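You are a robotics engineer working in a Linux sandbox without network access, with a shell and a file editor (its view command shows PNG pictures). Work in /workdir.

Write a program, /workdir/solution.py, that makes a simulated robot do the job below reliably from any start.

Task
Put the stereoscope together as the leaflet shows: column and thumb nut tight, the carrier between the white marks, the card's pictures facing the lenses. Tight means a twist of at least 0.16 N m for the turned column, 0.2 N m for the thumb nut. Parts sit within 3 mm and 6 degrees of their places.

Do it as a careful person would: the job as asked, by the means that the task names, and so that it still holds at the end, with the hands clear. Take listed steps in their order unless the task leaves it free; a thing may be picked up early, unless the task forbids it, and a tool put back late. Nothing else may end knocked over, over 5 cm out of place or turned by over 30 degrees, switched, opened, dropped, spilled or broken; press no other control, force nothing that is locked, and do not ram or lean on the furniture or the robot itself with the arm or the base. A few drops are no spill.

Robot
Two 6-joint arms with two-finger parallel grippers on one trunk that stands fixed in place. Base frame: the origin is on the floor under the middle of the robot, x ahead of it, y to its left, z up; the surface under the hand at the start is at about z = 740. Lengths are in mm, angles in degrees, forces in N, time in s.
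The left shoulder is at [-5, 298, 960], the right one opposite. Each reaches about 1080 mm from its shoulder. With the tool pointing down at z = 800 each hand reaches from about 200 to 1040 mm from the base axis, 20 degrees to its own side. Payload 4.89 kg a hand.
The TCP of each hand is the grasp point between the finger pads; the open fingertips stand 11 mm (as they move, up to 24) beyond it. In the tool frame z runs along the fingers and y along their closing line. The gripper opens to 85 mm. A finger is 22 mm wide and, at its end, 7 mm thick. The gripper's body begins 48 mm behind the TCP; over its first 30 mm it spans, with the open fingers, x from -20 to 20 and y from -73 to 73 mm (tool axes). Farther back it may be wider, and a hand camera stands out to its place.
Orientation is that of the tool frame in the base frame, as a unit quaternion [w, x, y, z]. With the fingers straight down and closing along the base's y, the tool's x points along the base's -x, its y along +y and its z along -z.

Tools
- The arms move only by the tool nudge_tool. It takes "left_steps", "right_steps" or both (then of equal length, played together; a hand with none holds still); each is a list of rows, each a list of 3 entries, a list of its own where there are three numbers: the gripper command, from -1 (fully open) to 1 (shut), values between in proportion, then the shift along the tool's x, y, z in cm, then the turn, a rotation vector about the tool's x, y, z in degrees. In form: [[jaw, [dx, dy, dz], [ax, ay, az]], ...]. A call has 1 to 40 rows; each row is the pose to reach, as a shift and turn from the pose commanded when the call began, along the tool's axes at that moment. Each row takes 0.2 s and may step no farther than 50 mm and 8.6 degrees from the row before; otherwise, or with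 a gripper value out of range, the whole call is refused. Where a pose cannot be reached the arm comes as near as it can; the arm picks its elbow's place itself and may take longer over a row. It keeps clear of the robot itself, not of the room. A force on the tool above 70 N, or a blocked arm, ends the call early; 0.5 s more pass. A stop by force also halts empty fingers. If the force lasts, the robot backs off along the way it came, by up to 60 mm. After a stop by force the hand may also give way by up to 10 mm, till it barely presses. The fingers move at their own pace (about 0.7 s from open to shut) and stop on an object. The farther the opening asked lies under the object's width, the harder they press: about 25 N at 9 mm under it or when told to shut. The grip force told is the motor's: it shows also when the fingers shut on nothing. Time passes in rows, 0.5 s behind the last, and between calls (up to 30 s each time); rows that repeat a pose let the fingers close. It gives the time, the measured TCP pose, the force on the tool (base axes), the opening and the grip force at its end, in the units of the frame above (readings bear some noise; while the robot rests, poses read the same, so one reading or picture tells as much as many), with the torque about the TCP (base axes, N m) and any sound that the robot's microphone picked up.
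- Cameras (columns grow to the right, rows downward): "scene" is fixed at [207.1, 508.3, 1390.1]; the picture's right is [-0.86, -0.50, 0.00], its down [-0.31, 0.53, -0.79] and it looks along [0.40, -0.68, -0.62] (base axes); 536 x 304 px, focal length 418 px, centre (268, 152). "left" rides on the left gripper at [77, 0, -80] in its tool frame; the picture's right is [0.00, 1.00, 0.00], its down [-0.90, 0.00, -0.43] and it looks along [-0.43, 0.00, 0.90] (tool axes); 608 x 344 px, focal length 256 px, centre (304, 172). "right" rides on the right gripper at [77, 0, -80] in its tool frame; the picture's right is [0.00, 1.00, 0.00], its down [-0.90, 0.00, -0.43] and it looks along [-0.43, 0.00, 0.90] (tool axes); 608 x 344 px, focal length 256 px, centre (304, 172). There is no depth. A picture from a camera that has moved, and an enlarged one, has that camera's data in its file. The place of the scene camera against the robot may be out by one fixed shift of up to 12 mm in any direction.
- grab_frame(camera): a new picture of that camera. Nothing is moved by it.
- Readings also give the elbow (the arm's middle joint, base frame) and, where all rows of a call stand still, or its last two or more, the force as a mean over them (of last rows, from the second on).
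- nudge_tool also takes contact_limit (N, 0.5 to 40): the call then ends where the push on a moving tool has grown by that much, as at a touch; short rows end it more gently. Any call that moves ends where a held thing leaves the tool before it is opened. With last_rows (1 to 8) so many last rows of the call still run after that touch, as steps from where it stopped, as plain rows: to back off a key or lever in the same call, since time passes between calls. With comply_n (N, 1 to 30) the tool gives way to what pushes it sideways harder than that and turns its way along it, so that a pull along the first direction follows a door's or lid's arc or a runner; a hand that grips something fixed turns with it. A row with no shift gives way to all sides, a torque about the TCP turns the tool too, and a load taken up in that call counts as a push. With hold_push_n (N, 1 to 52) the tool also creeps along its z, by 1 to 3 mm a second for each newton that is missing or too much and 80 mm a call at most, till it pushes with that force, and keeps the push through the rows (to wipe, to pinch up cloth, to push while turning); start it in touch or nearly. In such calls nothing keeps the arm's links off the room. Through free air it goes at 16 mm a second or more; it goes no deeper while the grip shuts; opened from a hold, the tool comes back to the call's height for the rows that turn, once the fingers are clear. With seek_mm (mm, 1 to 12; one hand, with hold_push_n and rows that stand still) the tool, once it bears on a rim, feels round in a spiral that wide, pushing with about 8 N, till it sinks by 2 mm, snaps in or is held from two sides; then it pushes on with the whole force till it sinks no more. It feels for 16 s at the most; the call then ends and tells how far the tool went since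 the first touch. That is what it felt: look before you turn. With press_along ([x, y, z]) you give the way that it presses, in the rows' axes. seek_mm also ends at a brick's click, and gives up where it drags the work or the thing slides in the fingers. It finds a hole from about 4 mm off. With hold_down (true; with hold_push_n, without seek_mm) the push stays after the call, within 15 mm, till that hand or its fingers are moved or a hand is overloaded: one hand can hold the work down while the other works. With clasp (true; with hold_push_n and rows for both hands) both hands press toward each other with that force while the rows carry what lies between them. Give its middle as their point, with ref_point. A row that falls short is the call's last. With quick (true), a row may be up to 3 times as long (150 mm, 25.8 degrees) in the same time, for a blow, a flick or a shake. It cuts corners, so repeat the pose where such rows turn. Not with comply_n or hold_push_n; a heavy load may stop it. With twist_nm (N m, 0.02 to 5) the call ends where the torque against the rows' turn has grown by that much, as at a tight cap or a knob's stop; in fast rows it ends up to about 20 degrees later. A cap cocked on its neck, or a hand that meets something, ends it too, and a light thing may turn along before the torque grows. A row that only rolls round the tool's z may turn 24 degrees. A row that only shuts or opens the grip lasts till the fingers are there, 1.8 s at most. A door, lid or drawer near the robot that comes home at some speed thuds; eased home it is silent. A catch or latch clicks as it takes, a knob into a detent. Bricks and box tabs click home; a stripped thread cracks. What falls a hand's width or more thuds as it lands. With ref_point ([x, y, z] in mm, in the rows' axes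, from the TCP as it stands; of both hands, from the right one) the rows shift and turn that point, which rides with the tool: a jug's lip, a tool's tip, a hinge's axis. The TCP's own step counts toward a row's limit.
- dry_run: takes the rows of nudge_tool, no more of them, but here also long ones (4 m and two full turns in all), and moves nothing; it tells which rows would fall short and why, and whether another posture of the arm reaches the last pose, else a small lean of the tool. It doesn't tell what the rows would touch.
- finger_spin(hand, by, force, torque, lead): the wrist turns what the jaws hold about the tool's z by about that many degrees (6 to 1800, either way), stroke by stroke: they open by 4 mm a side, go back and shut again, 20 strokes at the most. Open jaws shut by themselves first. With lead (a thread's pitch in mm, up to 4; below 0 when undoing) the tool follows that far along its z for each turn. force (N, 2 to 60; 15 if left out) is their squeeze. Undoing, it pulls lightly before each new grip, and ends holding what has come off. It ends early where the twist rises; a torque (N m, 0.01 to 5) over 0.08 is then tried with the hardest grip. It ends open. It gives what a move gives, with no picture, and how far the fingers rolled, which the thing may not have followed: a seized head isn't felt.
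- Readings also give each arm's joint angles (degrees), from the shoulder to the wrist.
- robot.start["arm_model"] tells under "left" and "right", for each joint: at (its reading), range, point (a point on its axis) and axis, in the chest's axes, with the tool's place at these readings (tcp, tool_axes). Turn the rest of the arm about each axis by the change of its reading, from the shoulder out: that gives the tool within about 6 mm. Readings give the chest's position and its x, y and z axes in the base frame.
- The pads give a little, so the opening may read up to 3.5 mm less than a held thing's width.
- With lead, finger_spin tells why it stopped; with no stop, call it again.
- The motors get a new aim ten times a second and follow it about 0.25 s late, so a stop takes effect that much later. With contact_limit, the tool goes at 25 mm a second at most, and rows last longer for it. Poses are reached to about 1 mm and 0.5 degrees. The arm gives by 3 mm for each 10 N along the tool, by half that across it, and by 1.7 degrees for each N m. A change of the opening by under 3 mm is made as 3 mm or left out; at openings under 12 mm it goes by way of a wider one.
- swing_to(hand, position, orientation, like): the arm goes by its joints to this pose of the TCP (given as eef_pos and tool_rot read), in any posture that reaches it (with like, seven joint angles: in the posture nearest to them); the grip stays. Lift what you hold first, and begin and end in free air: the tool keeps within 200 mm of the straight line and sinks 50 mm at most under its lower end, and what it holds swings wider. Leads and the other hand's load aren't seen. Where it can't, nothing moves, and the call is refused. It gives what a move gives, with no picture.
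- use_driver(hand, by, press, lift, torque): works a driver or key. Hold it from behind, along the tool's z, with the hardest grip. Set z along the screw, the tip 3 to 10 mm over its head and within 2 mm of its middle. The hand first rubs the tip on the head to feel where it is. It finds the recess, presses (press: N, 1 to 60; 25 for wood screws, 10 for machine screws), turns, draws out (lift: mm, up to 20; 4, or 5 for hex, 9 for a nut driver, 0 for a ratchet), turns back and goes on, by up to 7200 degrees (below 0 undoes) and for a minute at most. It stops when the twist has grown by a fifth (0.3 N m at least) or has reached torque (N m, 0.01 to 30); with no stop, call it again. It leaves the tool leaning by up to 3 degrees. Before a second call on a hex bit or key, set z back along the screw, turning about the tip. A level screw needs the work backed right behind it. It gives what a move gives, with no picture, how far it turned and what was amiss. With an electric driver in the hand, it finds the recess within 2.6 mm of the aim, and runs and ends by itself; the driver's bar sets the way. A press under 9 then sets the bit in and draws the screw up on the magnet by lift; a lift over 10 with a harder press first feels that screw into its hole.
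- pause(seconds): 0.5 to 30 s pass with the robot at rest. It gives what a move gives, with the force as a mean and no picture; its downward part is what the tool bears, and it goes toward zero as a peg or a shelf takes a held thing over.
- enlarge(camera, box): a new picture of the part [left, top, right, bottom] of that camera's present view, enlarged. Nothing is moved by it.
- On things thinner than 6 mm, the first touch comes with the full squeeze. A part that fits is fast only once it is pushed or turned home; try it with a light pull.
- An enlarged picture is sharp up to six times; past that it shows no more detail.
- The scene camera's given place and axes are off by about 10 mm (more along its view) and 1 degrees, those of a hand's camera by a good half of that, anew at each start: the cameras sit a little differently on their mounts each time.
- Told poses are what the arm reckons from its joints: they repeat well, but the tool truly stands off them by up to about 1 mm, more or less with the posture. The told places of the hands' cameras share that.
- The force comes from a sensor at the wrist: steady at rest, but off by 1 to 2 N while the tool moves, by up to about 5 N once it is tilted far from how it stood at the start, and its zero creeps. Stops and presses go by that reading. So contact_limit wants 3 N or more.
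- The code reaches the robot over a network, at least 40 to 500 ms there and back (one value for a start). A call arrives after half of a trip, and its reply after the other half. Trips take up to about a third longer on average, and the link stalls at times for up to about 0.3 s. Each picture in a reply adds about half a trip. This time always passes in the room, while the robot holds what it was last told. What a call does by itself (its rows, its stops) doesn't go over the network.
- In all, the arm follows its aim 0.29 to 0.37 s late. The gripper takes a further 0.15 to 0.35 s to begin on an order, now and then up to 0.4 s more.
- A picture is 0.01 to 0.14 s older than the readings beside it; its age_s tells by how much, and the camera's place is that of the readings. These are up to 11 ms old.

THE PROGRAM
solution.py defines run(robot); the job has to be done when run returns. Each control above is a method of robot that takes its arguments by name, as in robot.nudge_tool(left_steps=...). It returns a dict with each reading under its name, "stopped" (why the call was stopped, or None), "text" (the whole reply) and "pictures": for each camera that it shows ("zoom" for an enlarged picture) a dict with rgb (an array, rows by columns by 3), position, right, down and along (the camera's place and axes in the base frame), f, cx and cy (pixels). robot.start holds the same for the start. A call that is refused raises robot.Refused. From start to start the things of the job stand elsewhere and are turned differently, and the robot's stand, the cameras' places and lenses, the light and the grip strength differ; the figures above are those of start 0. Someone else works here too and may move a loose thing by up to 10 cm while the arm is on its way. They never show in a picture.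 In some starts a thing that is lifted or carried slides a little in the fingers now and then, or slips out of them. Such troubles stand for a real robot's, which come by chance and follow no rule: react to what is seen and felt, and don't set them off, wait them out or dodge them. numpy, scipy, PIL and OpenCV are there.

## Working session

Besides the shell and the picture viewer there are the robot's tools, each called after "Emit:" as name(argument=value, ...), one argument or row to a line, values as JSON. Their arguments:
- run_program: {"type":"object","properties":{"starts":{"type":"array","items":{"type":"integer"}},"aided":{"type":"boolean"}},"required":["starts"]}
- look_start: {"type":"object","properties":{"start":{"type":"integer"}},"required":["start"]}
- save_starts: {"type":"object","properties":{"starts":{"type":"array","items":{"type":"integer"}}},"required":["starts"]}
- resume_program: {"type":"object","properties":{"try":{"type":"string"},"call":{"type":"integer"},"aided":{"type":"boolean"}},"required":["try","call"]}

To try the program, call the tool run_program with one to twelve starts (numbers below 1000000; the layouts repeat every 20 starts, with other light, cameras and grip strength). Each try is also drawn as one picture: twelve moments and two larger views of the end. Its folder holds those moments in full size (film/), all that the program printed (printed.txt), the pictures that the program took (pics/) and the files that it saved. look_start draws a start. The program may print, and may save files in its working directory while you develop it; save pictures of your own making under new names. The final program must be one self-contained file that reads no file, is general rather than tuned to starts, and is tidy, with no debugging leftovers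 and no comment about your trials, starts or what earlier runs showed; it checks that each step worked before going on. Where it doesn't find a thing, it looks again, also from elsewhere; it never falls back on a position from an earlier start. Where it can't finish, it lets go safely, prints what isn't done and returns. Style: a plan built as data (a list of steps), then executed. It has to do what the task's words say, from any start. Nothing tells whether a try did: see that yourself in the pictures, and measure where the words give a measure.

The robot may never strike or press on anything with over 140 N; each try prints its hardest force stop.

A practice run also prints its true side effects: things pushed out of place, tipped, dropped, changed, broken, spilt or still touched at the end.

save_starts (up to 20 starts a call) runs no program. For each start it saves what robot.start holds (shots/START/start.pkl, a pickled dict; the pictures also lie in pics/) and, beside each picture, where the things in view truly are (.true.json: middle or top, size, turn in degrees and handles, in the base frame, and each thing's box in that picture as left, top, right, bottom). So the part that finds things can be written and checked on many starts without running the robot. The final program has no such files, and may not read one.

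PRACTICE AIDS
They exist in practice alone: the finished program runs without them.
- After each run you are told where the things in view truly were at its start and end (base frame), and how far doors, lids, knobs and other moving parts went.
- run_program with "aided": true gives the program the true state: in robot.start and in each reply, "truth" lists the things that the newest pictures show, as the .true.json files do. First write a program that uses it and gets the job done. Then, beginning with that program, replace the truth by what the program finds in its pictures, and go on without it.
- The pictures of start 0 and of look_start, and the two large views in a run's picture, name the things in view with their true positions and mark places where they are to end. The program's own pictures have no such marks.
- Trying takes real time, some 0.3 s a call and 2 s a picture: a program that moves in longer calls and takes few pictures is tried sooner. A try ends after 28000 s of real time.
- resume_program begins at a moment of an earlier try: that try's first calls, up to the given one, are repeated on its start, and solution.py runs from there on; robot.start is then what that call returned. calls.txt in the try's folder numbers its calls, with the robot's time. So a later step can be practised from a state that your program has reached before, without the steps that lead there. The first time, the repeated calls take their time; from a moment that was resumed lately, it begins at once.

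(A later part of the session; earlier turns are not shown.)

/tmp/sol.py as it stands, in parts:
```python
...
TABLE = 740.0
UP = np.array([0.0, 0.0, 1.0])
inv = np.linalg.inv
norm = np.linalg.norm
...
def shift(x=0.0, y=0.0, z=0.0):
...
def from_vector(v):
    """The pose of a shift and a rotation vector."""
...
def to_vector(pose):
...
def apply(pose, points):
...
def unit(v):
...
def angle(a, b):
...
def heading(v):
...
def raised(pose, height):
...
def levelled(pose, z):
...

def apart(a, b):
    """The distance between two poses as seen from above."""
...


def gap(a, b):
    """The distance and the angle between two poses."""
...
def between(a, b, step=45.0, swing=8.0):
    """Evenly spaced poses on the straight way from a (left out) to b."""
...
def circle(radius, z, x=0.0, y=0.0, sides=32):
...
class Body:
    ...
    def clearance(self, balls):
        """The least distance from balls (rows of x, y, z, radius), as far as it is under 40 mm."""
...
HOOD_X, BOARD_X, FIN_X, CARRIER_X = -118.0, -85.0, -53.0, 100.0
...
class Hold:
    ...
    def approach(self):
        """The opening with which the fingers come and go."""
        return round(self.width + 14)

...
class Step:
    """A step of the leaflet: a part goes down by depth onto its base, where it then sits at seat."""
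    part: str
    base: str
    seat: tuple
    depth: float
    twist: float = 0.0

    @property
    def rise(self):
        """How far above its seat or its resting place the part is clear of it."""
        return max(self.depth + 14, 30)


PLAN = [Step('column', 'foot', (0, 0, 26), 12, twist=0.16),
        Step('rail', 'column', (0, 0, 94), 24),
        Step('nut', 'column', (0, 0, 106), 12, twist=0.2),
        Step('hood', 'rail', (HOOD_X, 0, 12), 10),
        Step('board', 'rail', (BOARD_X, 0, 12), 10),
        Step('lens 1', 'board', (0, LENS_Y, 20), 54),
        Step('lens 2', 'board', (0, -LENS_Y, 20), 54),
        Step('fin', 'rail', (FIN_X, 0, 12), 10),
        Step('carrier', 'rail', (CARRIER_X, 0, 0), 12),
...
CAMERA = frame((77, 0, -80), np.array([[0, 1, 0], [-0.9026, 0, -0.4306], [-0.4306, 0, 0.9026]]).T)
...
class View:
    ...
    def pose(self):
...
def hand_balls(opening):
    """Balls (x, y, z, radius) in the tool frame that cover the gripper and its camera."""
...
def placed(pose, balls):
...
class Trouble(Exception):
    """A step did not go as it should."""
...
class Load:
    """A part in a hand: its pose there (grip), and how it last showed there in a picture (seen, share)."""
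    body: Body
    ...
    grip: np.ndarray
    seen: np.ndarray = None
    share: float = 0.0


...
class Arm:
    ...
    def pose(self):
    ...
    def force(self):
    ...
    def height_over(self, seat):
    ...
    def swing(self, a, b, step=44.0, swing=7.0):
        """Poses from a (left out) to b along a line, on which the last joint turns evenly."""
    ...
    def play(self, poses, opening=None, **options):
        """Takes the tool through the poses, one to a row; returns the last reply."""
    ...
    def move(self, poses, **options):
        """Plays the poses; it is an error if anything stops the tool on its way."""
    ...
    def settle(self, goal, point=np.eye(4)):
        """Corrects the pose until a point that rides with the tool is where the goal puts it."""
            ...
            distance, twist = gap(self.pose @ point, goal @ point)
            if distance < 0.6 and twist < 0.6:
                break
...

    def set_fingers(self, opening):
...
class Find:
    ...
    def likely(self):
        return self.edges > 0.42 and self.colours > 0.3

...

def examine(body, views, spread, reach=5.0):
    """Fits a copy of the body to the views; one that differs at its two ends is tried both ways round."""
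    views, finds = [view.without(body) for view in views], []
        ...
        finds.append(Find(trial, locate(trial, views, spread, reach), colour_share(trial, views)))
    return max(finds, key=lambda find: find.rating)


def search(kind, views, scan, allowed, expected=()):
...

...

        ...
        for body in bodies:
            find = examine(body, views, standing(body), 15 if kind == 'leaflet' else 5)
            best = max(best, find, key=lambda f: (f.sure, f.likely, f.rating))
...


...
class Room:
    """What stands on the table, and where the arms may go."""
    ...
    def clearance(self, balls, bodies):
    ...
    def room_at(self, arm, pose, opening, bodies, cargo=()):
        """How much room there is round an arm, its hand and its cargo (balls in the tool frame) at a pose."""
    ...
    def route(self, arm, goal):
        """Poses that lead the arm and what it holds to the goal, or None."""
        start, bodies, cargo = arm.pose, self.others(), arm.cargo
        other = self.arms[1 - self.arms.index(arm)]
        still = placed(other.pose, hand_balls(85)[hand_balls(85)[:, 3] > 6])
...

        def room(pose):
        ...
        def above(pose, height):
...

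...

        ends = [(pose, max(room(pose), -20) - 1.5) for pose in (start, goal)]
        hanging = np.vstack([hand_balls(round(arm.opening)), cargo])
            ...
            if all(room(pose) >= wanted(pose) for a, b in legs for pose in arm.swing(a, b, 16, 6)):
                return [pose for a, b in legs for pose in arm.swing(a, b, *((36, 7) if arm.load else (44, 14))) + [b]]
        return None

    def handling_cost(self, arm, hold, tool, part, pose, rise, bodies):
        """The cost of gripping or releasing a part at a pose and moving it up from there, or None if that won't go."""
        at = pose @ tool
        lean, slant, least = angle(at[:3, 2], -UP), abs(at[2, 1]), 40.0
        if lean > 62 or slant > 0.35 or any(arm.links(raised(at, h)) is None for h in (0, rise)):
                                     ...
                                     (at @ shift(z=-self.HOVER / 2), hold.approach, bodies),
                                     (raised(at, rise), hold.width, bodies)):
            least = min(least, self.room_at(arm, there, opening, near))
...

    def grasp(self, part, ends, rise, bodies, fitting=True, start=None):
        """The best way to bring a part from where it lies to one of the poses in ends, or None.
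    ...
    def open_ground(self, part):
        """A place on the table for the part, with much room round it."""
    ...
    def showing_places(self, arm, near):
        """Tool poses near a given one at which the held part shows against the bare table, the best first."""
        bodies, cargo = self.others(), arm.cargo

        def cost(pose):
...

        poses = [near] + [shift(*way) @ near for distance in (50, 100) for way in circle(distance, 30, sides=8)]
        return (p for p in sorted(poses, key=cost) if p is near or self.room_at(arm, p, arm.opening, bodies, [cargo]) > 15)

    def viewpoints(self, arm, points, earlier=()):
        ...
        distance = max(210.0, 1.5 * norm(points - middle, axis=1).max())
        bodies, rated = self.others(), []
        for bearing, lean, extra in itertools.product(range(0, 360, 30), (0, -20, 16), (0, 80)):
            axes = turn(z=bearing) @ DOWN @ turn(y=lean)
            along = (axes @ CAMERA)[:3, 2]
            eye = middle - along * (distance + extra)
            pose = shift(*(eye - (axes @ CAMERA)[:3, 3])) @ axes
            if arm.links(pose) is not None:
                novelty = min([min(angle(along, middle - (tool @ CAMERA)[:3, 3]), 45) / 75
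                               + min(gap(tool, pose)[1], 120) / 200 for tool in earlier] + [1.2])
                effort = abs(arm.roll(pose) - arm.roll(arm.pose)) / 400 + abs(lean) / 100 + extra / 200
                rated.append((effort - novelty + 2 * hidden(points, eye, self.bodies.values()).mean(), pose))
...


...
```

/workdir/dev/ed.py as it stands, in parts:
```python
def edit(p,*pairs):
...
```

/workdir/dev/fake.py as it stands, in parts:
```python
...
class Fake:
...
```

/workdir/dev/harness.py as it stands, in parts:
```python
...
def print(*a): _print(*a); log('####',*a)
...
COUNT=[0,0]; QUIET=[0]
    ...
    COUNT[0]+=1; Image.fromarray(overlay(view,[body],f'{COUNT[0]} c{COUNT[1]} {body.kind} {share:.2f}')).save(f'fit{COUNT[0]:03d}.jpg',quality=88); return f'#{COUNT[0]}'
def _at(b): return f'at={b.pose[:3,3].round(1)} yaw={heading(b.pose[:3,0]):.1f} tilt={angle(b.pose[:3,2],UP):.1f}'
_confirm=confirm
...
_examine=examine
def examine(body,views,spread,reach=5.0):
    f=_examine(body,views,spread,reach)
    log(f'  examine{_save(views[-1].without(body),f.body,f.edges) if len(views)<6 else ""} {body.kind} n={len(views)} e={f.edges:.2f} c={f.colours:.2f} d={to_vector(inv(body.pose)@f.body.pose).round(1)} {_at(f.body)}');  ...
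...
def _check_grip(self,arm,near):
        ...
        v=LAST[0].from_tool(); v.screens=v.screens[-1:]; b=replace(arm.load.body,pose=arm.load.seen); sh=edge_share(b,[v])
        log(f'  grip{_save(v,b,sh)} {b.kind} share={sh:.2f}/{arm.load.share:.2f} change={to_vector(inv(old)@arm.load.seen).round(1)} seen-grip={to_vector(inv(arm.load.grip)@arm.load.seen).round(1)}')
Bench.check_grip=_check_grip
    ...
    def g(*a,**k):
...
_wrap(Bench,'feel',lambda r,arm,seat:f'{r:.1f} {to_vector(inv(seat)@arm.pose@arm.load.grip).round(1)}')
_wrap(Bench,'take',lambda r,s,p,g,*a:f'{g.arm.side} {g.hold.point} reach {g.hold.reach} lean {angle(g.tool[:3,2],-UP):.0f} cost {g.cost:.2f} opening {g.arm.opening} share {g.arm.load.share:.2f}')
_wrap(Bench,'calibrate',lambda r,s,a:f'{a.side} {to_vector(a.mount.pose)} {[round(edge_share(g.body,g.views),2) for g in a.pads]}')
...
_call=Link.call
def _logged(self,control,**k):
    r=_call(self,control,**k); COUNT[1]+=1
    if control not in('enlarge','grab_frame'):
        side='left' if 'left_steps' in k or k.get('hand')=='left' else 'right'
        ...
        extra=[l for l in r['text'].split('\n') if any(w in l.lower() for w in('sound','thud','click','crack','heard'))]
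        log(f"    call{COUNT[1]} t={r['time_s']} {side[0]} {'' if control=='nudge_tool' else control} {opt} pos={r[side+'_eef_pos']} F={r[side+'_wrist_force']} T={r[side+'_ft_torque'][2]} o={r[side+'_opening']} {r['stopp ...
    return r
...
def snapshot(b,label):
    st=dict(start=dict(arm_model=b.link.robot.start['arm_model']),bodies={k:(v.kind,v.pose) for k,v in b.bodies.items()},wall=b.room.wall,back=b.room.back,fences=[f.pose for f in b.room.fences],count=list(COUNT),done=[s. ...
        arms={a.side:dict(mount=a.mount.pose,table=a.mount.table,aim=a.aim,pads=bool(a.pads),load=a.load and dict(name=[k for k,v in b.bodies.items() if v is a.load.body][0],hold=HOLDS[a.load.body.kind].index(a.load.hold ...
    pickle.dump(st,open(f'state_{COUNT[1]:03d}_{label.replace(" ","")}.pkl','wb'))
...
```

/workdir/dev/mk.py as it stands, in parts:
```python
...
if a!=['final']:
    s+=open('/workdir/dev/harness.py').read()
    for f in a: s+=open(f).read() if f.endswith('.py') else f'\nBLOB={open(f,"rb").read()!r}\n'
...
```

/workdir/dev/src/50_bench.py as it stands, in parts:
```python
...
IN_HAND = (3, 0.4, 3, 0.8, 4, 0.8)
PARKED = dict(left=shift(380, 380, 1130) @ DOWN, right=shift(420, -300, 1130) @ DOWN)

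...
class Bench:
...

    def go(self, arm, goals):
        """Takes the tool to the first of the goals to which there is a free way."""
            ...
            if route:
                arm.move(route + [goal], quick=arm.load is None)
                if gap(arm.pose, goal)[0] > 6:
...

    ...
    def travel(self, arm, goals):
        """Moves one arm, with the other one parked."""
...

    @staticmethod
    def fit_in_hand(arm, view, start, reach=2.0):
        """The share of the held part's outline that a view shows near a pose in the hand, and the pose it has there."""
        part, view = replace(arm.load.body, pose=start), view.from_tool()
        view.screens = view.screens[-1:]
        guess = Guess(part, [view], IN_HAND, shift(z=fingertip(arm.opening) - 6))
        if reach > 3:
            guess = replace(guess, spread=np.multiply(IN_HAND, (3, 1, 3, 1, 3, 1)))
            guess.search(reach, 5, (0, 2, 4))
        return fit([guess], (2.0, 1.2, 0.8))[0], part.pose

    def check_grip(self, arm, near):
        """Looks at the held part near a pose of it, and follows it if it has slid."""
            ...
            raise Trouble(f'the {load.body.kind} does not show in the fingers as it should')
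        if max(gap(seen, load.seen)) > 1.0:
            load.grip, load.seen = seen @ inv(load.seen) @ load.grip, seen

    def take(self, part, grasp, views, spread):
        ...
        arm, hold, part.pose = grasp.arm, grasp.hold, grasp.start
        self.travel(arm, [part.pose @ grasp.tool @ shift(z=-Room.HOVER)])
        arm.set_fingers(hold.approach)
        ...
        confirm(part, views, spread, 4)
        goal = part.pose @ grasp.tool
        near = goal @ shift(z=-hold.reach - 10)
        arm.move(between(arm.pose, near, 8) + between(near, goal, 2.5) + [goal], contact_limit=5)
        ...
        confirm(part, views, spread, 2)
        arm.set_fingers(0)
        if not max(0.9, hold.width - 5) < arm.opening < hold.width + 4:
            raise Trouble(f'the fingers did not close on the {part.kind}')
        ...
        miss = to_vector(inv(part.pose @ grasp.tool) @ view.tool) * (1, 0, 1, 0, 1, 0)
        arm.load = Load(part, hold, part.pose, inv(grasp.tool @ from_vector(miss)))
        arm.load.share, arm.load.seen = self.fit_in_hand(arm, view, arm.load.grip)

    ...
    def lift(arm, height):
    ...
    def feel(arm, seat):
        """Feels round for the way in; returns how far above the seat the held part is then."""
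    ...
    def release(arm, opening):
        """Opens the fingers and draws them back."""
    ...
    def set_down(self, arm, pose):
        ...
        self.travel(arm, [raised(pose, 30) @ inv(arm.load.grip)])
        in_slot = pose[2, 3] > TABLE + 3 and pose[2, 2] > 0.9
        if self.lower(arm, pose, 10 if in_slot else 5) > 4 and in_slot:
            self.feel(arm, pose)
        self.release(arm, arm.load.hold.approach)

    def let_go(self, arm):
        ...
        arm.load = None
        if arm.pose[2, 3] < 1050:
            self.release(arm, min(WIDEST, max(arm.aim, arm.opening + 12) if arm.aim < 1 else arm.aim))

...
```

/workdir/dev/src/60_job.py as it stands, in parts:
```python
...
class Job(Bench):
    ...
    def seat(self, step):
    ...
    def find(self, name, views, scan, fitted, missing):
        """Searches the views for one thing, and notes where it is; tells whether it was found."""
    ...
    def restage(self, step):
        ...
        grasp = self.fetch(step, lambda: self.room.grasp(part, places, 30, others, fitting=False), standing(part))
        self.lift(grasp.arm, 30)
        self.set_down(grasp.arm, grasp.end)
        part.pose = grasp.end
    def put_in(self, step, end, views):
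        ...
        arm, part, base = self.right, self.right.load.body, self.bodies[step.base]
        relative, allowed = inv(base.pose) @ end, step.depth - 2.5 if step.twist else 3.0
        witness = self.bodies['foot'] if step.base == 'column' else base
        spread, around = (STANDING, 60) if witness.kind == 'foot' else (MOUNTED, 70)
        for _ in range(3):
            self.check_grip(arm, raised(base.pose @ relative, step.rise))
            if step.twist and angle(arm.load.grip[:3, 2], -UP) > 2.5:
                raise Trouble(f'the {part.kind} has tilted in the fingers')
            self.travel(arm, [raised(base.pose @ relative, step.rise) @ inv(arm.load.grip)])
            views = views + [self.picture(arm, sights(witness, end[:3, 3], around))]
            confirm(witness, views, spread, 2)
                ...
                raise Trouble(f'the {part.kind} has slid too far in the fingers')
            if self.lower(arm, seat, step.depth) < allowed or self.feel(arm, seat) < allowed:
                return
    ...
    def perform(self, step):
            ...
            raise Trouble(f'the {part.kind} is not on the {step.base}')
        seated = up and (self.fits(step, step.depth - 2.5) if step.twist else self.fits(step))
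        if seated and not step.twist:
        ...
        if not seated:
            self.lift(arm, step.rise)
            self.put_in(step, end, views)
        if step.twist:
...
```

View /workdir/dev/t.png

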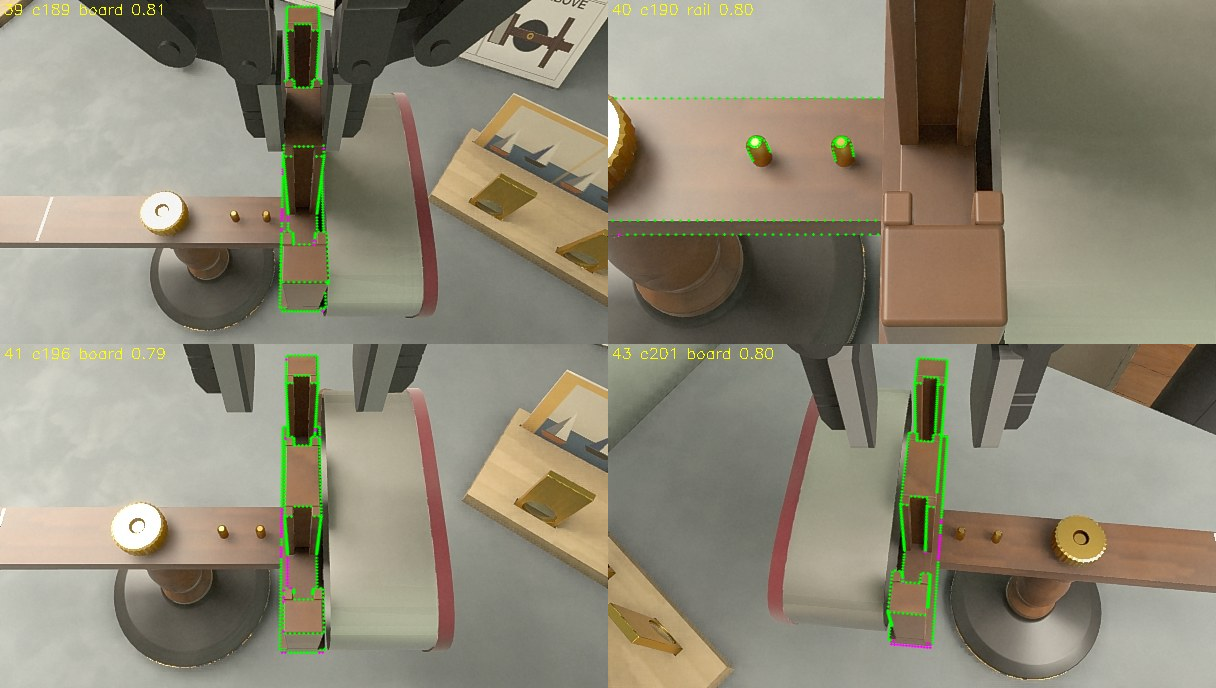

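```bash
cd /workdir; f(){ grep -v "n=8" /tmp/fake$1/log.txt | cut -c1-200; }; f 18 | awk '/===== fin/{c++} c>=1' | head -42; echo; f 8 | grep -B12 -A3 "call164 "; echo; for n in 5 6 13; do f $n | awk '/===== card/{c++} c==1' | grep -v "   call"; done
```

```text
===== fin t 496.8 call 239
    call240 t=499.8 r  {'quick': True} pos=[737.8, -170.7, 980.0] F=[0, 0, 0] T=0 o=20.0  
    call242 t=503.9 r  {'quick': True} pos=[736.7, -162.4, 979.6] F=[0, 0, 0] T=0 o=20.0  
  confirm#61 rail n=2 0.87 last=0.83 d=[ 0.1 -0.   0.5 -0.   0.  -0. ] at=[ 697.9 -171.   860.5] yaw=-180.0 tilt=0.0
    call244 t=506.6 r  {'quick': True} pos=[706.9, -21.4, 880.8] F=[0, 0, 0] T=0 o=20.0  
  examine#62 fin n=1 e=0.91 c=0.83 d=[-0.1  0.3  0.2  0.   0.  -0.4] at=[694.3 -21.  740.8] yaw=-77.0 tilt=0.1
    call246 t=510.1 r  {'quick': True} pos=[694.8, -20.2, 869.1] F=[0, 0, 0] T=0 o=20.0  
    call247 t=511.3 r  {} pos=[694.5, -20.5, 868.9] F=[0, 0, 0] T=0 o=20.0  
  confirm#63 fin n=2 0.88 last=0.83 d=[ 0.   0.2 -0.4 -0.1 -0.  -0. ] at=[694.1 -21.  740.4] yaw=102.9 tilt=0.0
    call249 t=516.2 r  {'contact_limit': 5} pos=[694.2, -20.9, 798.4] F=[0, 0, 0] T=0 o=20.0  
  confirm#64 fin n=3 0.90 last=0.89 d=[-0.   0.  -0.2 -0.   0.   0. ] at=[694.1 -21.  740.2] yaw=103.0 tilt=0.0
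    call251 t=518.9 r  {} pos=[694.2, -20.9, 798.4] F=[0, 0, 0] T=0 o=5.0  
  take: right (0, 0, 46) reach 12 lean 0 cost 0.17 opening 5.0 share 0.87 
    call253 t=521.4 r  {} pos=[694.3, -20.8, 828.3] F=[0, 0, 0] T=0 o=5.0  
    call254 t=527.0 r  {'quick': False} pos=[680.3, -241.8, 990.0] F=[0, 0, 0] T=0 o=5.0  
  grip#65 fin share=0.70/0.87 change=[ 0. -0.  0. -0.  0.  0.] seen-grip=[-0.3  0.   0.4  0.  -0.4  0. ]
    call256 t=529.5 r  {'quick': False} pos=[751.0, -171.0, 960.1] F=[0, 0, 0] T=0 o=5.0  
  confirm#66 rail n=3 0.90 last=0.88 d=[0.2 0.1 0.4 0.  0.  0. ] at=[ 697.7 -171.   861. ] yaw=-180.0 tilt=0.0
    call258 t=532.2 r  {'contact_limit': 8} pos=[750.8, -171.0, 942.7] F=[0, 0, 0] T=0 o=5.0  
    call259 t=535.2 r  {'contact_limit': 3.5} pos=[751.1, -171.0, 930.4] F=[0, 0, 0] T=0 o=5.0 the force on the tool changed by as much as was asked 
  lower: 0.2 [ 0.4  0.   0.2 -0.  -0.  -0. ] 
    call260 t=537.4 r  {} pos=[751.1, -171.2, 930.4] F=[0, 0, 0] T=0 o=20.0  
    call261 t=539.6 r  {} pos=[750.8, -171.9, 1000.2] F=[0, 0, 0] T=0 o=20.0  
  examine#67 fin n=1 e=0.20 c=0.93 d=[ 0.6  0.   0.1  0.  -0.   0. ] at=[ 751.3 -171.   872.1] yaw=0.1 tilt=0.0
  examine#68 fin n=1 e=0.40 c=0.93 d=[-1.3  5.6  0.3 -2.1 -0.2 -0.1] at=[ 749.7 -165.4  872.4] yaw=-0.1 tilt=2.1
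    call263 t=541.9 r  {'quick': True} pos=[700.6, -171.7, 1000.9] F=[0, 0, 0] T=0 o=20.0  
    call265 t=544.4 r  {'quick': True} pos=[768.4, -171.3, 1012.0] F=[0, 0, 0] T=0 o=20.0  
  examine#69 fin n=2 e=0.21 c=0.93 d=[ 0.5  0.1  0.2 -0.  -0.1  0. ] at=[ 751.2 -170.9  872.2] yaw=0.1 tilt=0.1
  examine#70 fin n=2 e=0.34 c=0.93 d=[-0.1  5.7  0.1 -1.6 -0.6 -0.1] at=[ 751.  -165.3  872.3] yaw=-0.1 tilt=1.7
#### fin: the fin does not show on the rail
    call267 t=546.1 r  {} pos=[768.2, -171.2, 1012.1] F=[0, 0, 0] T=0 o=20.0  
    call268 t=548.3 r  {} pos=[787.2, -171.3, 1079.6] F=[0, 0, 0] T=0 o=20.0  
    call269 t=550.5 r  {} pos=[787.5, -171.0, 1080.0] F=[0, 0, 0] T=0 o=0.0  
#### fin: there is no free way for the right arm
    call270 t=551.7 r  {} pos=[787.6, -170.8, 1080.1] F=[0, 0, 0] T=0 o=0.0  
#### fin: there is no free way for the right arm
    call271 t=552.9 r  {} pos=[787.5, -171.0, 1080.4] F=[0, 0, 0] T=0 o=0.0  
#### fin: there is no free way for the right arm
    call272 t=554.1 r  {} pos=[787.7, -171.3, 1080.3] F=[0, 0, 0] T=0 o=0.0  
#### fin: there is no free way for the right arm
#### Not done: fin, carrier, card

    call151 t=323.4 r  {'quick': True} pos=[861.6, -238.2, 980.1] F=[0, 0, 0] T=0 o=61.0  
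    call153 t=327.1 r  {'quick': True} pos=[861.3, -215.1, 980.1] F=[0, 0, 0] T=0 o=61.0  
  confirm#33 rail n=2 0.85 last=0.83 d=[ 0.1 -0.1  0.3 -0.1 -0.  -0. ] at=[ 787.  -195.   860.3] yaw=160.0 tilt=0.1
    call155 t=331.2 r  {'quick': True} pos=[616.7, -111.3, 887.3] F=[0, 0, 0] T=0 o=61.0  
  examine#34 board n=1 e=0.75 c=0.89 d=[-0.3 -0.   0.4 -0.   0.1  0. ] at=[ 622.9 -122.9  740.5] yaw=-67.0 tilt=0.0
    call157 t=334.5 r  {'quick': True} pos=[588.1, -138.0, 895.1] F=[0, 0, 0] T=0 o=61.0  
    call158 t=336.7 r  {} pos=[588.1, -138.5, 895.1] F=[0, 0, 0] T=0 o=28.0  
  confirm#35 board n=2 0.76 last=0.76 d=[-0.1  0.  -0.2  0.  -0.  -0. ] at=[ 622.9 -123.   740.3] yaw=113.0 tilt=0.1
    call160 t=341.0 r  {'contact_limit': 5} pos=[614.2, -127.3, 830.7] F=[0, 0, 0] T=0 o=28.0  
  confirm#36 board n=3 0.75 last=0.79 d=[-0.   0.1 -0.   0.   0.  -0. ] at=[ 622.8 -123.   740.3] yaw=113.0 tilt=0.1
    call162 t=343.7 r  {} pos=[614.2, -127.3, 830.7] F=[0, 0, 0] T=0 o=13.0  
  take: right (0, 0, 69) reach 1 lean 24 cost 2.36 opening 13.0 share 0.79 
    call164 t=346.2 r  {} pos=[614.2, -127.7, 860.8] F=[0, 0, 0] T=0 o=13.0  
    call165 t=351.8 r  {'quick': False} pos=[863.6, -183.3, 1022.5] F=[0, 0, 0] T=0 o=13.0  
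  grip#37 board share=0.87/0.79 change=[-0.  0.  0. -0.  0. -0.] seen-grip=[-0.   0.3  0.2 -0.   0.  -0. ]
    call167 t=354.1 r  {'quick': False} pos=[863.6, -233.2, 992.5] F=[0, 0, 0] T=0 o=13.0  

===== card t 568.5 call 273
  confirm#75 carrier n=2 0.74 last=0.74 d=[ 0.  -0.1  0.5  0.  -0.   0. ] at=[ 797.  -358.   860.5] yaw=0.0 tilt=0.0
  examine#76 card n=1 e=0.86 c=0.71 d=[-1.4  0.  -0.1 -0.2  1.4  0.5] at=[ 731.5 -551.4  746.7] yaw=-7.0 tilt=1.1
  confirm#77 card n=2 0.83 last=0.81 d=[ 0.2 -0.2 -0.3 -0.2 -0.3  0.1] at=[ 731.7 -551.7  746.5] yaw=-6.9 tilt=1.0
  confirm#78 card n=3 0.81 last=0.78 d=[-0.2 -1.3 -0.5 -1.   0.1  0. ] at=[ 731.3 -552.9  745.9] yaw=-6.8 tilt=2.0
  take: right (0, 0, 78) reach 10 lean 12 cost 1.01 opening 1.9 share 0.69 
  grip#79 card share=0.86/0.69 change=[ 0.2 -3.7 -3.8 -3.  -0.4  0.1] seen-grip=[-0.2 -0.   0.   0.   0.2 -0.1]
  confirm#80 carrier n=3 0.74 last=0.68 d=[-0.   0.   0.1 -0.   0.1  0. ] at=[ 797.  -358.   860.6] yaw=0.0 tilt=0.0
  lower: 29.8 [ 0.  -0.1 29.8 -0.   0.  -0. ] 
  feel: 29.8 [ 0.  -0.1 29.8 -0.   0.  -0. ] 
  grip#81 card share=0.86/0.69 change=[ 0.  0.  0. -0. -0.  0.] seen-grip=[-0.2 -0.   0.   0.   0.2 -0.1]
  confirm#82 carrier n=4 0.73 last=0.68 d=[-0.  0.  0.  0.  0. -0.] at=[ 796.9 -358.   860.6] yaw=0.0 tilt=0.1
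  lower: 29.8 [ 0.2  0.1 29.8  0.1 -0.1 -0. ] 
  feel: 29.8 [ 0.2  0.1 29.8  0.1 -0.1 -0. ] 
  grip#83 card share=0.86/0.69 change=[ 0.  0.  0. -0. -0.  0.] seen-grip=[-0.2 -0.   0.   0.   0.2 -0.1]
  confirm#84 carrier n=5 0.73 last=0.68 d=[ 0.  0.  0.  0. -0. -0.] at=[ 797.  -358.   860.7] yaw=0.0 tilt=0.1
  lower: 29.8 [-0.1 -0.  29.8 -0.   0.  -0. ] 
  feel: 29.8 [-0.1 -0.  29.8 -0.   0.  -0. ] 
#### card: the card does not go in
  grip#85 card share=0.86/0.69 change=[ 0.  0.  0. -0. -0.  0.] seen-grip=[-0.2 -0.   0.   0.   0.2 -0.1]
  lower: -4.0 [ 0.1  0.1 -4.  -0.  -0.1  0. ] 
  follow_rail: at=[ 697. -358.  860.] yaw=-0.0 tilt=0.4 cpu=5.8
  survey: wall -674.0 mount [-1.66 -2.41  2.25  0.46  0.08 -0.37] cpu=12.0
===== card t 612.4 call 299
  confirm#79 carrier n=2 0.77 last=0.79 d=[-0.1 -0.1  0.6 -0.   0.1  0. ] at=[ 765.3 -338.6  860.6] yaw=99.9 tilt=0.1
  examine#80 card n=1 e=0.68 c=0.67 d=[   1.5   -0.1   -0.1    0.7   -0.5 -179.6] at=[ 849.6 -510.6  747. ] yaw=-176.1 tilt=1.6
  confirm#81 card n=2 0.88 last=0.87 d=[ 3.  -0.1 -0.  -0.1 -1.6  0. ] at=[ 846.5 -510.7  746.9] yaw=-176.0 tilt=1.1
  confirm#82 card n=3 0.90 last=0.87 d=[ 0.1  0.1 -0.1  0.1 -0.  -0. ] at=[ 846.5 -510.8  746.9] yaw=-176.0 tilt=1.2
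  take: right (0, -30, 78) reach 10 lean 12 cost 1.46 opening 1.9 share 0.72 
  grip#83 card share=0.78/0.72 change=[ 0.  0.  0.  0.  0. -0.] seen-grip=[ 0.3 -0.1  0.1 -0.1 -0.3 -0.1]
  confirm#84 carrier n=3 0.76 last=0.69 d=[-0.  -0.  -0.  -0.1 -0.  -0. ] at=[ 765.3 -338.6  860.6] yaw=99.9 tilt=0.1
  lower: 0.9 [ 0.1  0.8  0.9  0.  -0.   0.1] 
  examine#85 card n=1 e=0.82 c=0.52 d=[  0.7   0.1  -0.   -0.    0.  179.7] at=[ 765.1 -337.9  884. ] yaw=-80.3 tilt=0.0
  examine#86 card n=1 e=0.81 c=0.52 d=[  0.4   0.1  -0.2   0.2   0.  179.7] at=[ 764.3 -338.2  884.7] yaw=-80.3 tilt=0.1
  examine#87 card n=2 e=0.82 c=0.81 d=[   0.1   -0.     0.2   -0.1    0.1 -180. ] at=[ 765.3 -338.4  884.2] yaw=-80.0 tilt=0.1
  examine#88 card n=2 e=0.82 c=0.81 d=[  0.   -0.8  -0.7   0.2   0.  180. ] at=[ 765.3 -338.5  884.2] yaw=-80.0 tilt=0.1
  fits: card False [   0.1   -0.     0.2   -0.1    0.1 -180. ] 
#### card: the card does not sit well
  follow_rail: at=[ 748.1 -240.1  859.9] yaw=-80.1 tilt=0.2 cpu=6.4
  survey: wall -626.0 mount [ 2.02  4.43  0.89  0.14  0.03 -0.29] cpu=12.2
===== card t 604.8 call 298
  confirm#79 carrier n=2 0.74 last=0.71 d=[ 0.  -0.1  0.3  0.   0.   0. ] at=[ 716.  -187.1  860.3] yaw=179.9 tilt=0.0
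  examine#80 card n=1 e=0.75 c=0.55 d=[   1.1   -0.5   -0.1    0.2   -0.6 -179.7] at=[ 812.3 -441.8  746.9] yaw=174.0 tilt=0.8
  confirm#81 card n=2 0.75 last=0.73 d=[-0.7  0.1 -0.1  0.1  0.7 -0.1] at=[ 813.  -441.9  746.8] yaw=173.9 tilt=1.4
  confirm#82 card n=3 0.87 last=0.86 d=[ 2.5 -0.8 -0.3 -0.9 -1.6  0.1] at=[ 810.6 -440.9  746.4] yaw=174.0 tilt=0.5
  take: right (0, 0, 78) reach 10 lean 12 cost 0.99 opening 1.9 share 0.75 
  grip#83 card share=0.84/0.75 change=[ 0.1  1.5 -0.7  0.9  0.1  0.2] seen-grip=[ 0.1  0.4  0.3  0.1 -0.1  0. ]
  confirm#84 carrier n=3 0.73 last=0.66 d=[-0.  0. -0.  0.  0. -0.] at=[ 716.  -187.1  860.3] yaw=179.9 tilt=0.1
  lower: 33.7 [-0.2 -0.  33.7 -0.   0.1  0. ] 
  feel: -0.3 [ 0.   1.4 -0.3 -0.   0.1  0. ] 
  examine#85 card n=1 e=0.84 c=0.52 d=[  0.2   0.1  -0.    0.4   0.  179.8] at=[ 715.8 -187.2  884. ] yaw=-0.3 tilt=0.3
  examine#86 card n=1 e=0.83 c=0.51 d=[ -0.2  -0.9  -0.6   0.5  -0.1 179.8] at=[ 716.1 -187.5  883.1] yaw=-0.3 tilt=0.4
  examine#87 card n=2 e=0.91 c=0.73 d=[ -0.1  -0.   -0.1  -0.8   0.  179.7] at=[ 716.1 -187.   883.9] yaw=-0.3 tilt=0.5
  examine#88 card n=2 e=0.91 c=0.72 d=[  0.1  -1.3   0.2  -1.2  -0.1 179.7] at=[ 715.9 -187.1  883.9] yaw=-0.3 tilt=0.7
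  fits: card False [ -0.1  -0.   -0.1  -0.8   0.  179.7] 
#### card: the card does not sit well
  follow_rail: at=[ 616.1 -187.1  859.8] yaw=-0.0 tilt=0.2 cpu=3.9
  survey: wall -575.0 mount [ 5.51  0.12 -1.54  0.19  0.11 -0.11] cpu=7.5
```

```bash
cd /workdir; cat > /tmp/e.py <<'EOF'
exec(open('/workdir/dev/ed.py').read())
edit('10_geom.py',
"""def apart(a, b):""","""def straightened(pose):
    \"\"\"The same pose, or an upright one if it leans only a little.\"\"\"
    return levelled(pose, pose[2, 3]) if angle(pose[:3, 2], UP) < 6 else pose


def apart(a, b):""")
edit('15_parts.py',
"return round(self.width + 14)","return round(max(self.width + 14, 20))",
"""    \"\"\"A step of the leaflet: a part goes down by depth onto its base, where it then sits at seat.\"\"\"""",
"""    \"\"\"A step of the leaflet: a part goes down by depth onto its base, where it then sits at seat.

    Twist is the torque that it is to be tightened to; berth is how far along the rail it keeps off on its way there.
    \"\"\"""",
"    twist: float = 0.0\n","    twist: float = 0.0\n    berth: float = 0.0\n",
"Step('board', 'rail', (BOARD_X, 0, 12), 10)","Step('board', 'rail', (BOARD_X, 0, 12), 10, berth=6)",
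"Step('fin', 'rail', (FIN_X, 0, 12), 10)","Step('fin', 'rail', (FIN_X, 0, 12), 10, berth=5)",
"""        return max(self.depth + 14, 30)
""","""        return max(self.depth + 14, 30)

    @property
    def slack(self):
        \"\"\"How far above its seat the part may seem to stop when it has gone in.\"\"\"
        return self.depth - 2.5 if self.twist else min(self.depth / 2, 7)
""")
edit('25_hand.py',
"""    seen: np.ndarray = None
    share: float = 0.0
""","""    seen: np.ndarray = None
    share: float = 0.0
""",
"if distance < 0.6 and twist < 0.6:","if distance < 0.5 and twist < 0.6:")
edit('30_search.py',
"return self.edges > 0.42 and self.colours > 0.3","return (self.edges > 0.42 and self.colours > 0.3) or (self.edges > 0.68 and self.colours > 0.1)",
"""def examine(body, views, spread, reach=5.0):
    \"\"\"Fits a copy of the body to the views; one that differs at its two ends is tried both ways round.\"\"\"""",
"""def examine(body, views, spread, reach=5.0, bias=0.15):
    \"\"\"Fits a copy of the body to the views; if its two ends differ, it is turned round where that wins by the bias.\"\"\"""",
"    return max(finds, key=lambda find: find.rating)\n","    return finds[-1] if finds[-1].rating > finds[0].rating + bias else finds[0]\n",
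"15 if kind == 'leaflet' else 5)","15 if kind == 'leaflet' else 5, bias=0)")
edit('40_room.py',
"        start, bodies, cargo = arm.pose, self.others(), arm.cargo\n","        bodies, cargo = self.others(), arm.cargo\n",
"        ends = [(pose, max(room(pose), -20)","        start = above(arm.pose, 0)\n        ends = [(pose, max(room(pose), -20)",
"""                return [pose for a, b in legs for pose in arm.swing(""","""                legs = [(arm.pose, start)] * (apart(arm.pose, start) > 1) + legs
                return [pose for a, b in legs for pose in arm.swing(""",
"        at = pose @ tool\n","        at = straightened(pose) @ tool\n",
"(raised(at, rise), hold.width, bodies)):","(raised(at, rise / 2), hold.width, bodies), (raised(at, rise), hold.width, bodies)):",
"""        poses = [near] + [shift(*way) @ near for distance in (50, 100) for way in circle(distance, 30, sides=8)]
        return (p for p in sorted(poses, key=cost) if p is near or self.room_at(arm, p, arm.opening, bodies, [cargo]) > 15)
""","""        ways = [way for height in (25, 70) for r in (0, 50, 100) for way in circle(r, height, sides=8 if r else 1)]
        poses = sorted((shift(*way) @ near for way in ways), key=cost)
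        return (pose for pose in poses if self.room_at(arm, pose, arm.opening, bodies, [cargo]) > 18)
""",
"""                novelty = min([min(angle(along, middle - (tool @ CAMERA)[:3, 3]), 45) / 75
                               + min(gap(tool, pose)[1], 120) / 200 for tool in earlier] + [1.2])
""","""                novelty = min([0.7 * abs(np.cross(slant(pose), slant(tool))[2]) + 0.15 * norm(slant(pose) - slant(tool)) ** 2
                               for tool in earlier] + [1.1])
""",
"""        bodies, rated = self.others(), []
        for bearing, lean""","""        bodies, rated = self.others(), []

        def slant(tool):
            sideways = unit(middle - (tool @ CAMERA)[:3, 3]) * (1, 1, 0)
            return sideways / max(0.43, norm(sideways))

        for bearing, lean""")
edit('50_bench.py',
"    def go(self, arm, goals):","    def go(self, arm, goals, **options):",
"arm.move(route + [goal], quick=arm.load is None)","arm.move(route + [goal], quick=arm.load is None, **options)",
"""        self.travel(arm, [part.pose @ grasp.tool @ shift(z=-Room.HOVER)])""","""        self.travel(arm, [straightened(part.pose) @ grasp.tool @ shift(z=-Room.HOVER)])""",
"        goal = part.pose @ grasp.tool\n","        goal = straightened(part.pose) @ grasp.tool\n",
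"""        arm.set_fingers(0)
        if not max(0.9""","""        part.pose, free = straightened(part.pose), arm.force[2]
        arm.set_fingers(0)
        if not max(0.9""",
"arm.load = Load(part, hold, part.pose, inv(grasp.tool @ from_vector(miss)))","arm.load = Load(part, hold, part.pose, free, inv(grasp.tool @ from_vector(miss)))",
"""        if max(gap(seen, load.seen)) > 1.0:""","""        if max(gap(seen, load.seen)) > 1.5:""",
"""    @staticmethod
    def lower(arm, seat, depth):
        \"\"\"Lowers the held part by depth onto its seat, until it touches; returns how far above the seat it is.\"\"\"
        start = raised(seat, depth + 2.5) @ inv(arm.load.grip)
        arm.move(between(arm.pose, start, 4, 2) + [start], contact_limit=8)
        arm.settle(start, arm.load.grip)
        middle = np.linspace(depth - 5, 3, int(max(0, np.ceil((depth - 8) / 2.2))))
        heights = np.minimum.accumulate(np.r_[np.arange(depth + 1.5, depth - 4.5, -1), middle, np.arange(2, -5, -1)])
        arm.play([raised(start, h - depth - 2.5) for h in heights], contact_limit=3.5)
        return arm.height_over(seat)
""","""    def lift_off(self, arm, height):
        \"\"\"Lifts the part that was just gripped; if anything hangs on it, both go back down.\"\"\"
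        start, kind = arm.pose, arm.load.body.kind
        self.lift(arm, height)
        if arm.load.free - arm.force[2] > HEAVIEST:
            arm.play(between(arm.pose, start, 2), contact_limit=6)
            self.release(arm, arm.load.hold.approach)
            raise Trouble(f'something hangs on the {kind}')

    @staticmethod
    def lower(arm, seat, depth):
        \"\"\"Lowers the held part by depth onto its seat, until it touches; returns how far above the seat it is.\"\"\"
        top = min(depth + 5, max(depth, arm.height_over(seat)) + 3)
        start = raised(seat, top) @ inv(arm.load.grip)
        arm.move(between(arm.pose, start, 4, 2) + [start], contact_limit=8)
        arm.settle(start, arm.load.grip)
        middle = np.linspace(depth - 5, 4, int(max(0, np.ceil((depth - 9) / 2.3))))
        heights = np.minimum.accumulate(np.r_[np.arange(top - 1, depth - 4.5, -1), middle, np.arange(3, -6, -1)])
        arm.play([raised(start, height - top) for height in heights], contact_limit=3.5)
        return arm.height_over(seat)

    def insert(self, arm, seat, depth, slack, sideways=0.0):
        \"\"\"Tries the held part on its seat, then a little to either side, then by feel; tells whether it went in.\"\"\"
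        across, closing = (unit(arm.pose[:3, axis] * (1, 1, 0)) for axis in (0, 1))
        for offset in (0, 0.9, -0.9, 1.8, -1.8, 0):
            height = self.lower(arm, shift(*offset * across + sideways * closing) @ seat, depth)
            if height < max(slack, depth - 7):
                break
        return height < min(slack, 3) or (height < slack and depth < 13) or self.feel(arm, seat) < slack
""",
"""        in_slot = pose[2, 3] > TABLE + 3 and pose[2, 2] > 0.9
        if self.lower(arm, pose, 10 if in_slot else 5) > 4 and in_slot:
            self.feel(arm, pose)
""","""        if pose[2, 3] > TABLE + 3 and pose[2, 2] > 0.9:
            self.insert(arm, pose, 10, 5)
        else:
            self.lower(arm, pose, 5)
""",
"        if arm.pose[2, 3] < 1050:\n","        if self.room.clearance(placed(arm.pose, hand_balls(round(arm.opening))), self.room.others()) < 20:\n",
"PARKED = ","HEAVIEST = 1.9\nPARKED = ")
edit('25_hand.py',"""\"\"\"A part in a hand: its pose there (grip), and how it last showed there in a picture (seen, share).\"\"\"""",
"""\"\"\"A part in a hand: where it came from, the wrist's upward force without it, its pose in the hand (grip),
    and how it last showed there in a picture (seen, share).
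    \"\"\"""","    origin: np.ndarray\n","    origin: np.ndarray\n    free: float\n")
edit('60_job.py',
"        self.lift(grasp.arm, 30)\n","        self.lift_off(grasp.arm, 30)\n",
"            self.lift(arm, step.rise)\n","            self.lift_off(arm, step.rise)\n",
"        relative, allowed = inv(base.pose) @ end, step.depth - 2.5 if step.twist else 3.0\n","        relative = inv(base.pose) @ end\n",
"""        for _ in range(3):
            self.check_grip(arm, raised(base.pose @ relative, step.rise))
""","""        for sideways in (0, 0.6, -0.6):
            waiting = base.pose @ shift(step.berth, 0, step.rise) @ relative
            self.check_grip(arm, waiting)
""",
"            self.travel(arm, [raised(base.pose @ relative, step.rise) @ inv(arm.load.grip)])\n","            self.go(arm, [waiting @ inv(arm.load.grip)], contact_limit=6)\n",
"            if self.lower(arm, seat, step.depth) < allowed or self.feel(arm, seat) < allowed:","            if self.insert(arm, seat, step.depth, step.slack, sideways):",
"(self.fits(step, step.depth - 2.5) if step.twist else self.fits(step))","(self.fits(step, step.slack) if step.twist else self.fits(step))")
edit('/workdir/dev/harness.py',
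"def examine(body,views,spread,reach=5.0):\n    f=_examine(body,views,spread,reach)","def examine(body,views,spread,reach=5.0,**k):\n    f=_examine(body,views,spread,reach,**k)",
"rest=(a.load.origin,a.load.grip","rest=(a.load.origin,a.load.free,a.load.grip",
"def _at(b): return f'at={b.pose[:3,3].round(1)} yaw={heading(b.pose[:3,0]):.1f} tilt={angle(b.pose[:3,2],UP):.1f}'",
"""TRUTH=[[]]
TNAME={'foot':'iron foot','rail':'slide rail','hood':'eye hood','board':'lens board','lens':'framed lens','fin':'dividing fin','carrier':'card carrier','card':'stereo card','column':'turned column','nut':'thumb nut','holder':'slotted holder','leaflet':'leaflet'}
def _true(b):
    ts=[t for t in TRUTH[0] if t['name']==TNAME[b.kind]]
    return min(ts,key=lambda t:norm(b.middle-t['centre'])) if ts else None
def _at(b):
    t=_true(b); return f'at={b.pose[:3,3].round(1)} yaw={heading(b.pose[:3,0]):.1f} tilt={angle(b.pose[:3,2],UP):.1f}'+(f" ERR={(b.middle-t['centre']).round(1)} T{t['yaw']:.0f}/{t['tilt']}" if t else '')
def _inhand(arm):
    b=replace(arm.load.body,pose=arm.pose@arm.load.grip); t=_true(b)
    return f" TRUE-in-tool={apply(inv(arm.pose),t['centre']).round(1)} est={apply(arm.load.grip,b.shape.middle).round(1)} T{t['yaw']:.0f}/{t['tilt']} est{heading(b.pose[:3,0]):.0f}/{angle(b.pose[:3,2],UP):.0f}" if t else ''""",
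"seen-grip={to_vector(inv(arm.load.grip)@arm.load.seen).round(1)}')","seen-grip={to_vector(inv(arm.load.grip)@arm.load.seen).round(1)}'+_inhand(arm))",
"share {g.arm.load.share:.2f}')","share {g.arm.load.share:.2f}'+_inhand(g.arm))",
"    r=_call(self,control,**k); COUNT[1]+=1\n","    r=_call(self,control,**k); COUNT[1]+=1; TRUTH[0]=r.get('truth') or TRUTH[0]\n",
"{r['stopped'] or ''} {extra","{(r['stopped'] or '')[:90]} {extra")
EOF
python3 /tmp/e.py; python3 dev/mk.py -o /tmp/sol.py; cat > /tmp/b.py <<'EOF'
import sys,pickle,glob
sys.argv=['x']; __name__='x'
exec(open('/workdir/dev/fake.py').read())
for n in (12,16,0,7,18):
    import os; os.chdir('/tmp')
    S={}; exec(open('/tmp/sol.py').read(),S)
    r=Fake(n); j=S['restore'](r,open(glob.glob(f'/tmp/fake{n}/state_*_column.pkl')[0] if 0 else sorted(glob.glob(f'/tmp/fake{n}/state_*_column.pkl'))[0],'rb').read())
    c=j.bodies['column']; print(n,c.middle.round(),'axis',c.pose[:3,2].round(2),'foot',j.bodies['foot'].middle.round())
    others=j.room.others(c); h=S['HOLDS']['column'][1]; ground=j.room.open_ground(c); print(' ground',ground[:3,3])
    for arm in j.room.arms:
      for lean in h.leans:
        tool=h.tool(lean,1)
        a=[j.room.handling_cost(arm,h,tool,c,c.pose@t,30,others) for t in S['likenesses']('column')]; b=[j.room.handling_cost(arm,h,tool,c,ground@t,30,others) for t in S['likenesses']('column')]
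        if any(x is not None for x in a) or abs(lean)>=45: print('  ',arm.side,lean,[round(x,1) for x in a if x is not None],[round(x,1) for x in b if x is not None])
EOF
python3 /tmp/b.py
```

```text
12 [ 658. -346.  757.] axis [ 0.94 -0.33 -0.04] foot [ 478. -221.  759.]
 ground [ 440. -386.  740.]
   right 45 [] [np.float64(0.8), np.float64(0.8), np.float64(0.8), np.float64(0.9)]
   right -45 [] [np.float64(1.4), np.float64(1.2), np.float64(1.0)]
   right 60 [] [np.float64(1.0), np.float64(1.0), np.float64(1.0), np.float64(1.1)]
   right -60 [np.float64(0.9)] []
   left 45 [] [np.float64(0.9), np.float64(1.1), np.float64(1.3), np.float64(1.4), np.float64(1.1)]
   left -45 [] [np.float64(0.8), np.float64(1.1), np.float64(0.9), np.float64(0.8), np.float64(0.8), np.float64(0.8)]
   left 60 [] [np.float64(1.3), np.float64(1.6), np.float64(1.6), np.float64(1.4)]
   left -60 [] []
16 [ 540. -332.  756.] axis [ 0.8  -0.6  -0.04] foot [ 524. -159.  759.]
 ground [440.  25. 740.]
   right 45 [] [np.float64(0.8), np.float64(0.8), np.float64(0.8), np.float64(0.8), np.float64(0.8), np.float64(1.0), np.float64(1.2), np.float64(1.1), np.float64(0.9), np.float64(0.8)]
   right -45 [] [np.float64(0.8), np.float64(0.9), np.float64(1.0), np.float64(1.2), np.float64(1.4), np.float64(1.3), np.float64(1.1), np.float64(0.9)]
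   right 60 [] [np.float64(1.0), np.float64(1.0), np.float64(1.1), np.float64(1.2), np.float64(1.3), np.float64(1.1), np.float64(1.0)]
   right -60 [] []
   left 45 [] [np.float64(0.8), np.float64(0.8), np.float64(0.9), np.float64(1.0), np.float64(1.0), np.float64(0.8), np.float64(0.8), np.float64(0.8), np.float64(0.8)]
   left -45 [] [np.float64(0.9), np.float64(1.1), np.float64(1.3), np.float64(1.4), np.float64(1.4), np.float64(0.9)]
   left 60 [] [np.float64(1.0), np.float64(1.2), np.float64(1.1), np.float64(1.0), np.float64(1.0), np.float64(1.0)]
   left -60 [] []
0 [ 522. -286.  756.] axis [-0.82 -0.57 -0.04] foot [ 546. -131.  759.]
 ground [ 440. -295.  740.]
   right 45 [] [np.float64(0.8), np.float64(0.8), np.float64(0.8), np.float64(0.8), np.float64(1.0)]
   right -45 [] [np.float64(1.4), np.float64(1.3), np.float64(1.1), np.float64(0.9)]
   right 60 [] [np.float64(1.0), np.float64(1.0), np.float64(1.0), np.float64(1.0), np.float64(1.2)]
   right -60 [] []
   left 45 [np.float64(1.5)] [np.float64(0.8), np.float64(1.0), np.float64(1.3), np.float64(1.4), np.float64(1.1), np.float64(0.9)]
   left -45 [np.float64(1.4)] [np.float64(0.8), np.float64(1.0), np.float64(1.1), np.float64(0.9), np.float64(0.8), np.float64(0.8), np.float64(0.8)]
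   left 60 [np.float64(1.1)] [np.float64(1.1), np.float64(1.3), np.float64(1.4), np.float64(1.1)]
   left -60 [np.float64(1.1)] []
7 [ 613. -291.  757.] axis [ 1.   -0.02 -0.03] foot [ 467. -174.  759.]
 ground [ 660. -175.  740.]
   right 45 [] [np.float64(0.8), np.float64(0.8), np.float64(0.8), np.float64(0.8), np.float64(1.0), np.float64(1.2), np.float64(1.1), np.float64(0.8), np.float64(0.8)]
   right -45 [np.float64(1.2)] [np.float64(0.8), np.float64(1.3), np.float64(1.4), np.float64(1.3), np.float64(1.1), np.float64(0.9), np.float64(0.8)]
   right 60 [] [np.float64(1.0), np.float64(1.2), np.float64(1.0)]
   right -60 [np.float64(0.9)] []
   left 45 [] [np.float64(0.9), np.float64(1.1), np.float64(1.4), np.float64(1.3), np.float64(1.0)]
   left -45 [] [np.float64(0.8), np.float64(0.9), np.float64(1.0), np.float64(0.8), np.float64(0.8), np.float64(0.8)]
   left 60 [] [np.float64(1.1), np.float64(1.5), np.float64(1.3)]
   left -60 [] []
18 [ 565. -194.  757.] axis [ 0.19 -0.98 -0.04] foot [ 698. -171.  760.]
 ground [ 500. -195.  740.]
   right 45 [] [np.float64(0.8), np.float64(0.8), np.float64(0.8), np.float64(0.8), np.float64(0.9), np.float64(1.2), np.float64(0.8)]
   right -45 [] [np.float64(1.4), np.float64(1.3), np.float64(1.2), np.float64(1.0), np.float64(0.8)]
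   right 60 [np.float64(1.1)] [np.float64(1.0), np.float64(1.0), np.float64(1.0), np.float64(1.0), np.float64(1.1), np.float64(1.0)]
   right -60 [np.float64(1.0)] []
   left 45 [] [np.float64(0.8), np.float64(1.0), np.float64(1.2), np.float64(1.4), np.float64(1.4), np.float64(1.2), np.float64(1.0), np.float64(0.8)]
   left -45 [] [np.float64(0.8), np.float64(0.9), np.float64(1.1), np.float64(1.2), np.float64(1.0), np.float64(0.8), np.float64(0.8), np.float64(0.8)]
   left 60 [] [np.float64(1.0), np.float64(1.2), np.float64(1.5), np.float64(1.5), np.float64(1.2)]
   left -60 [] []
```

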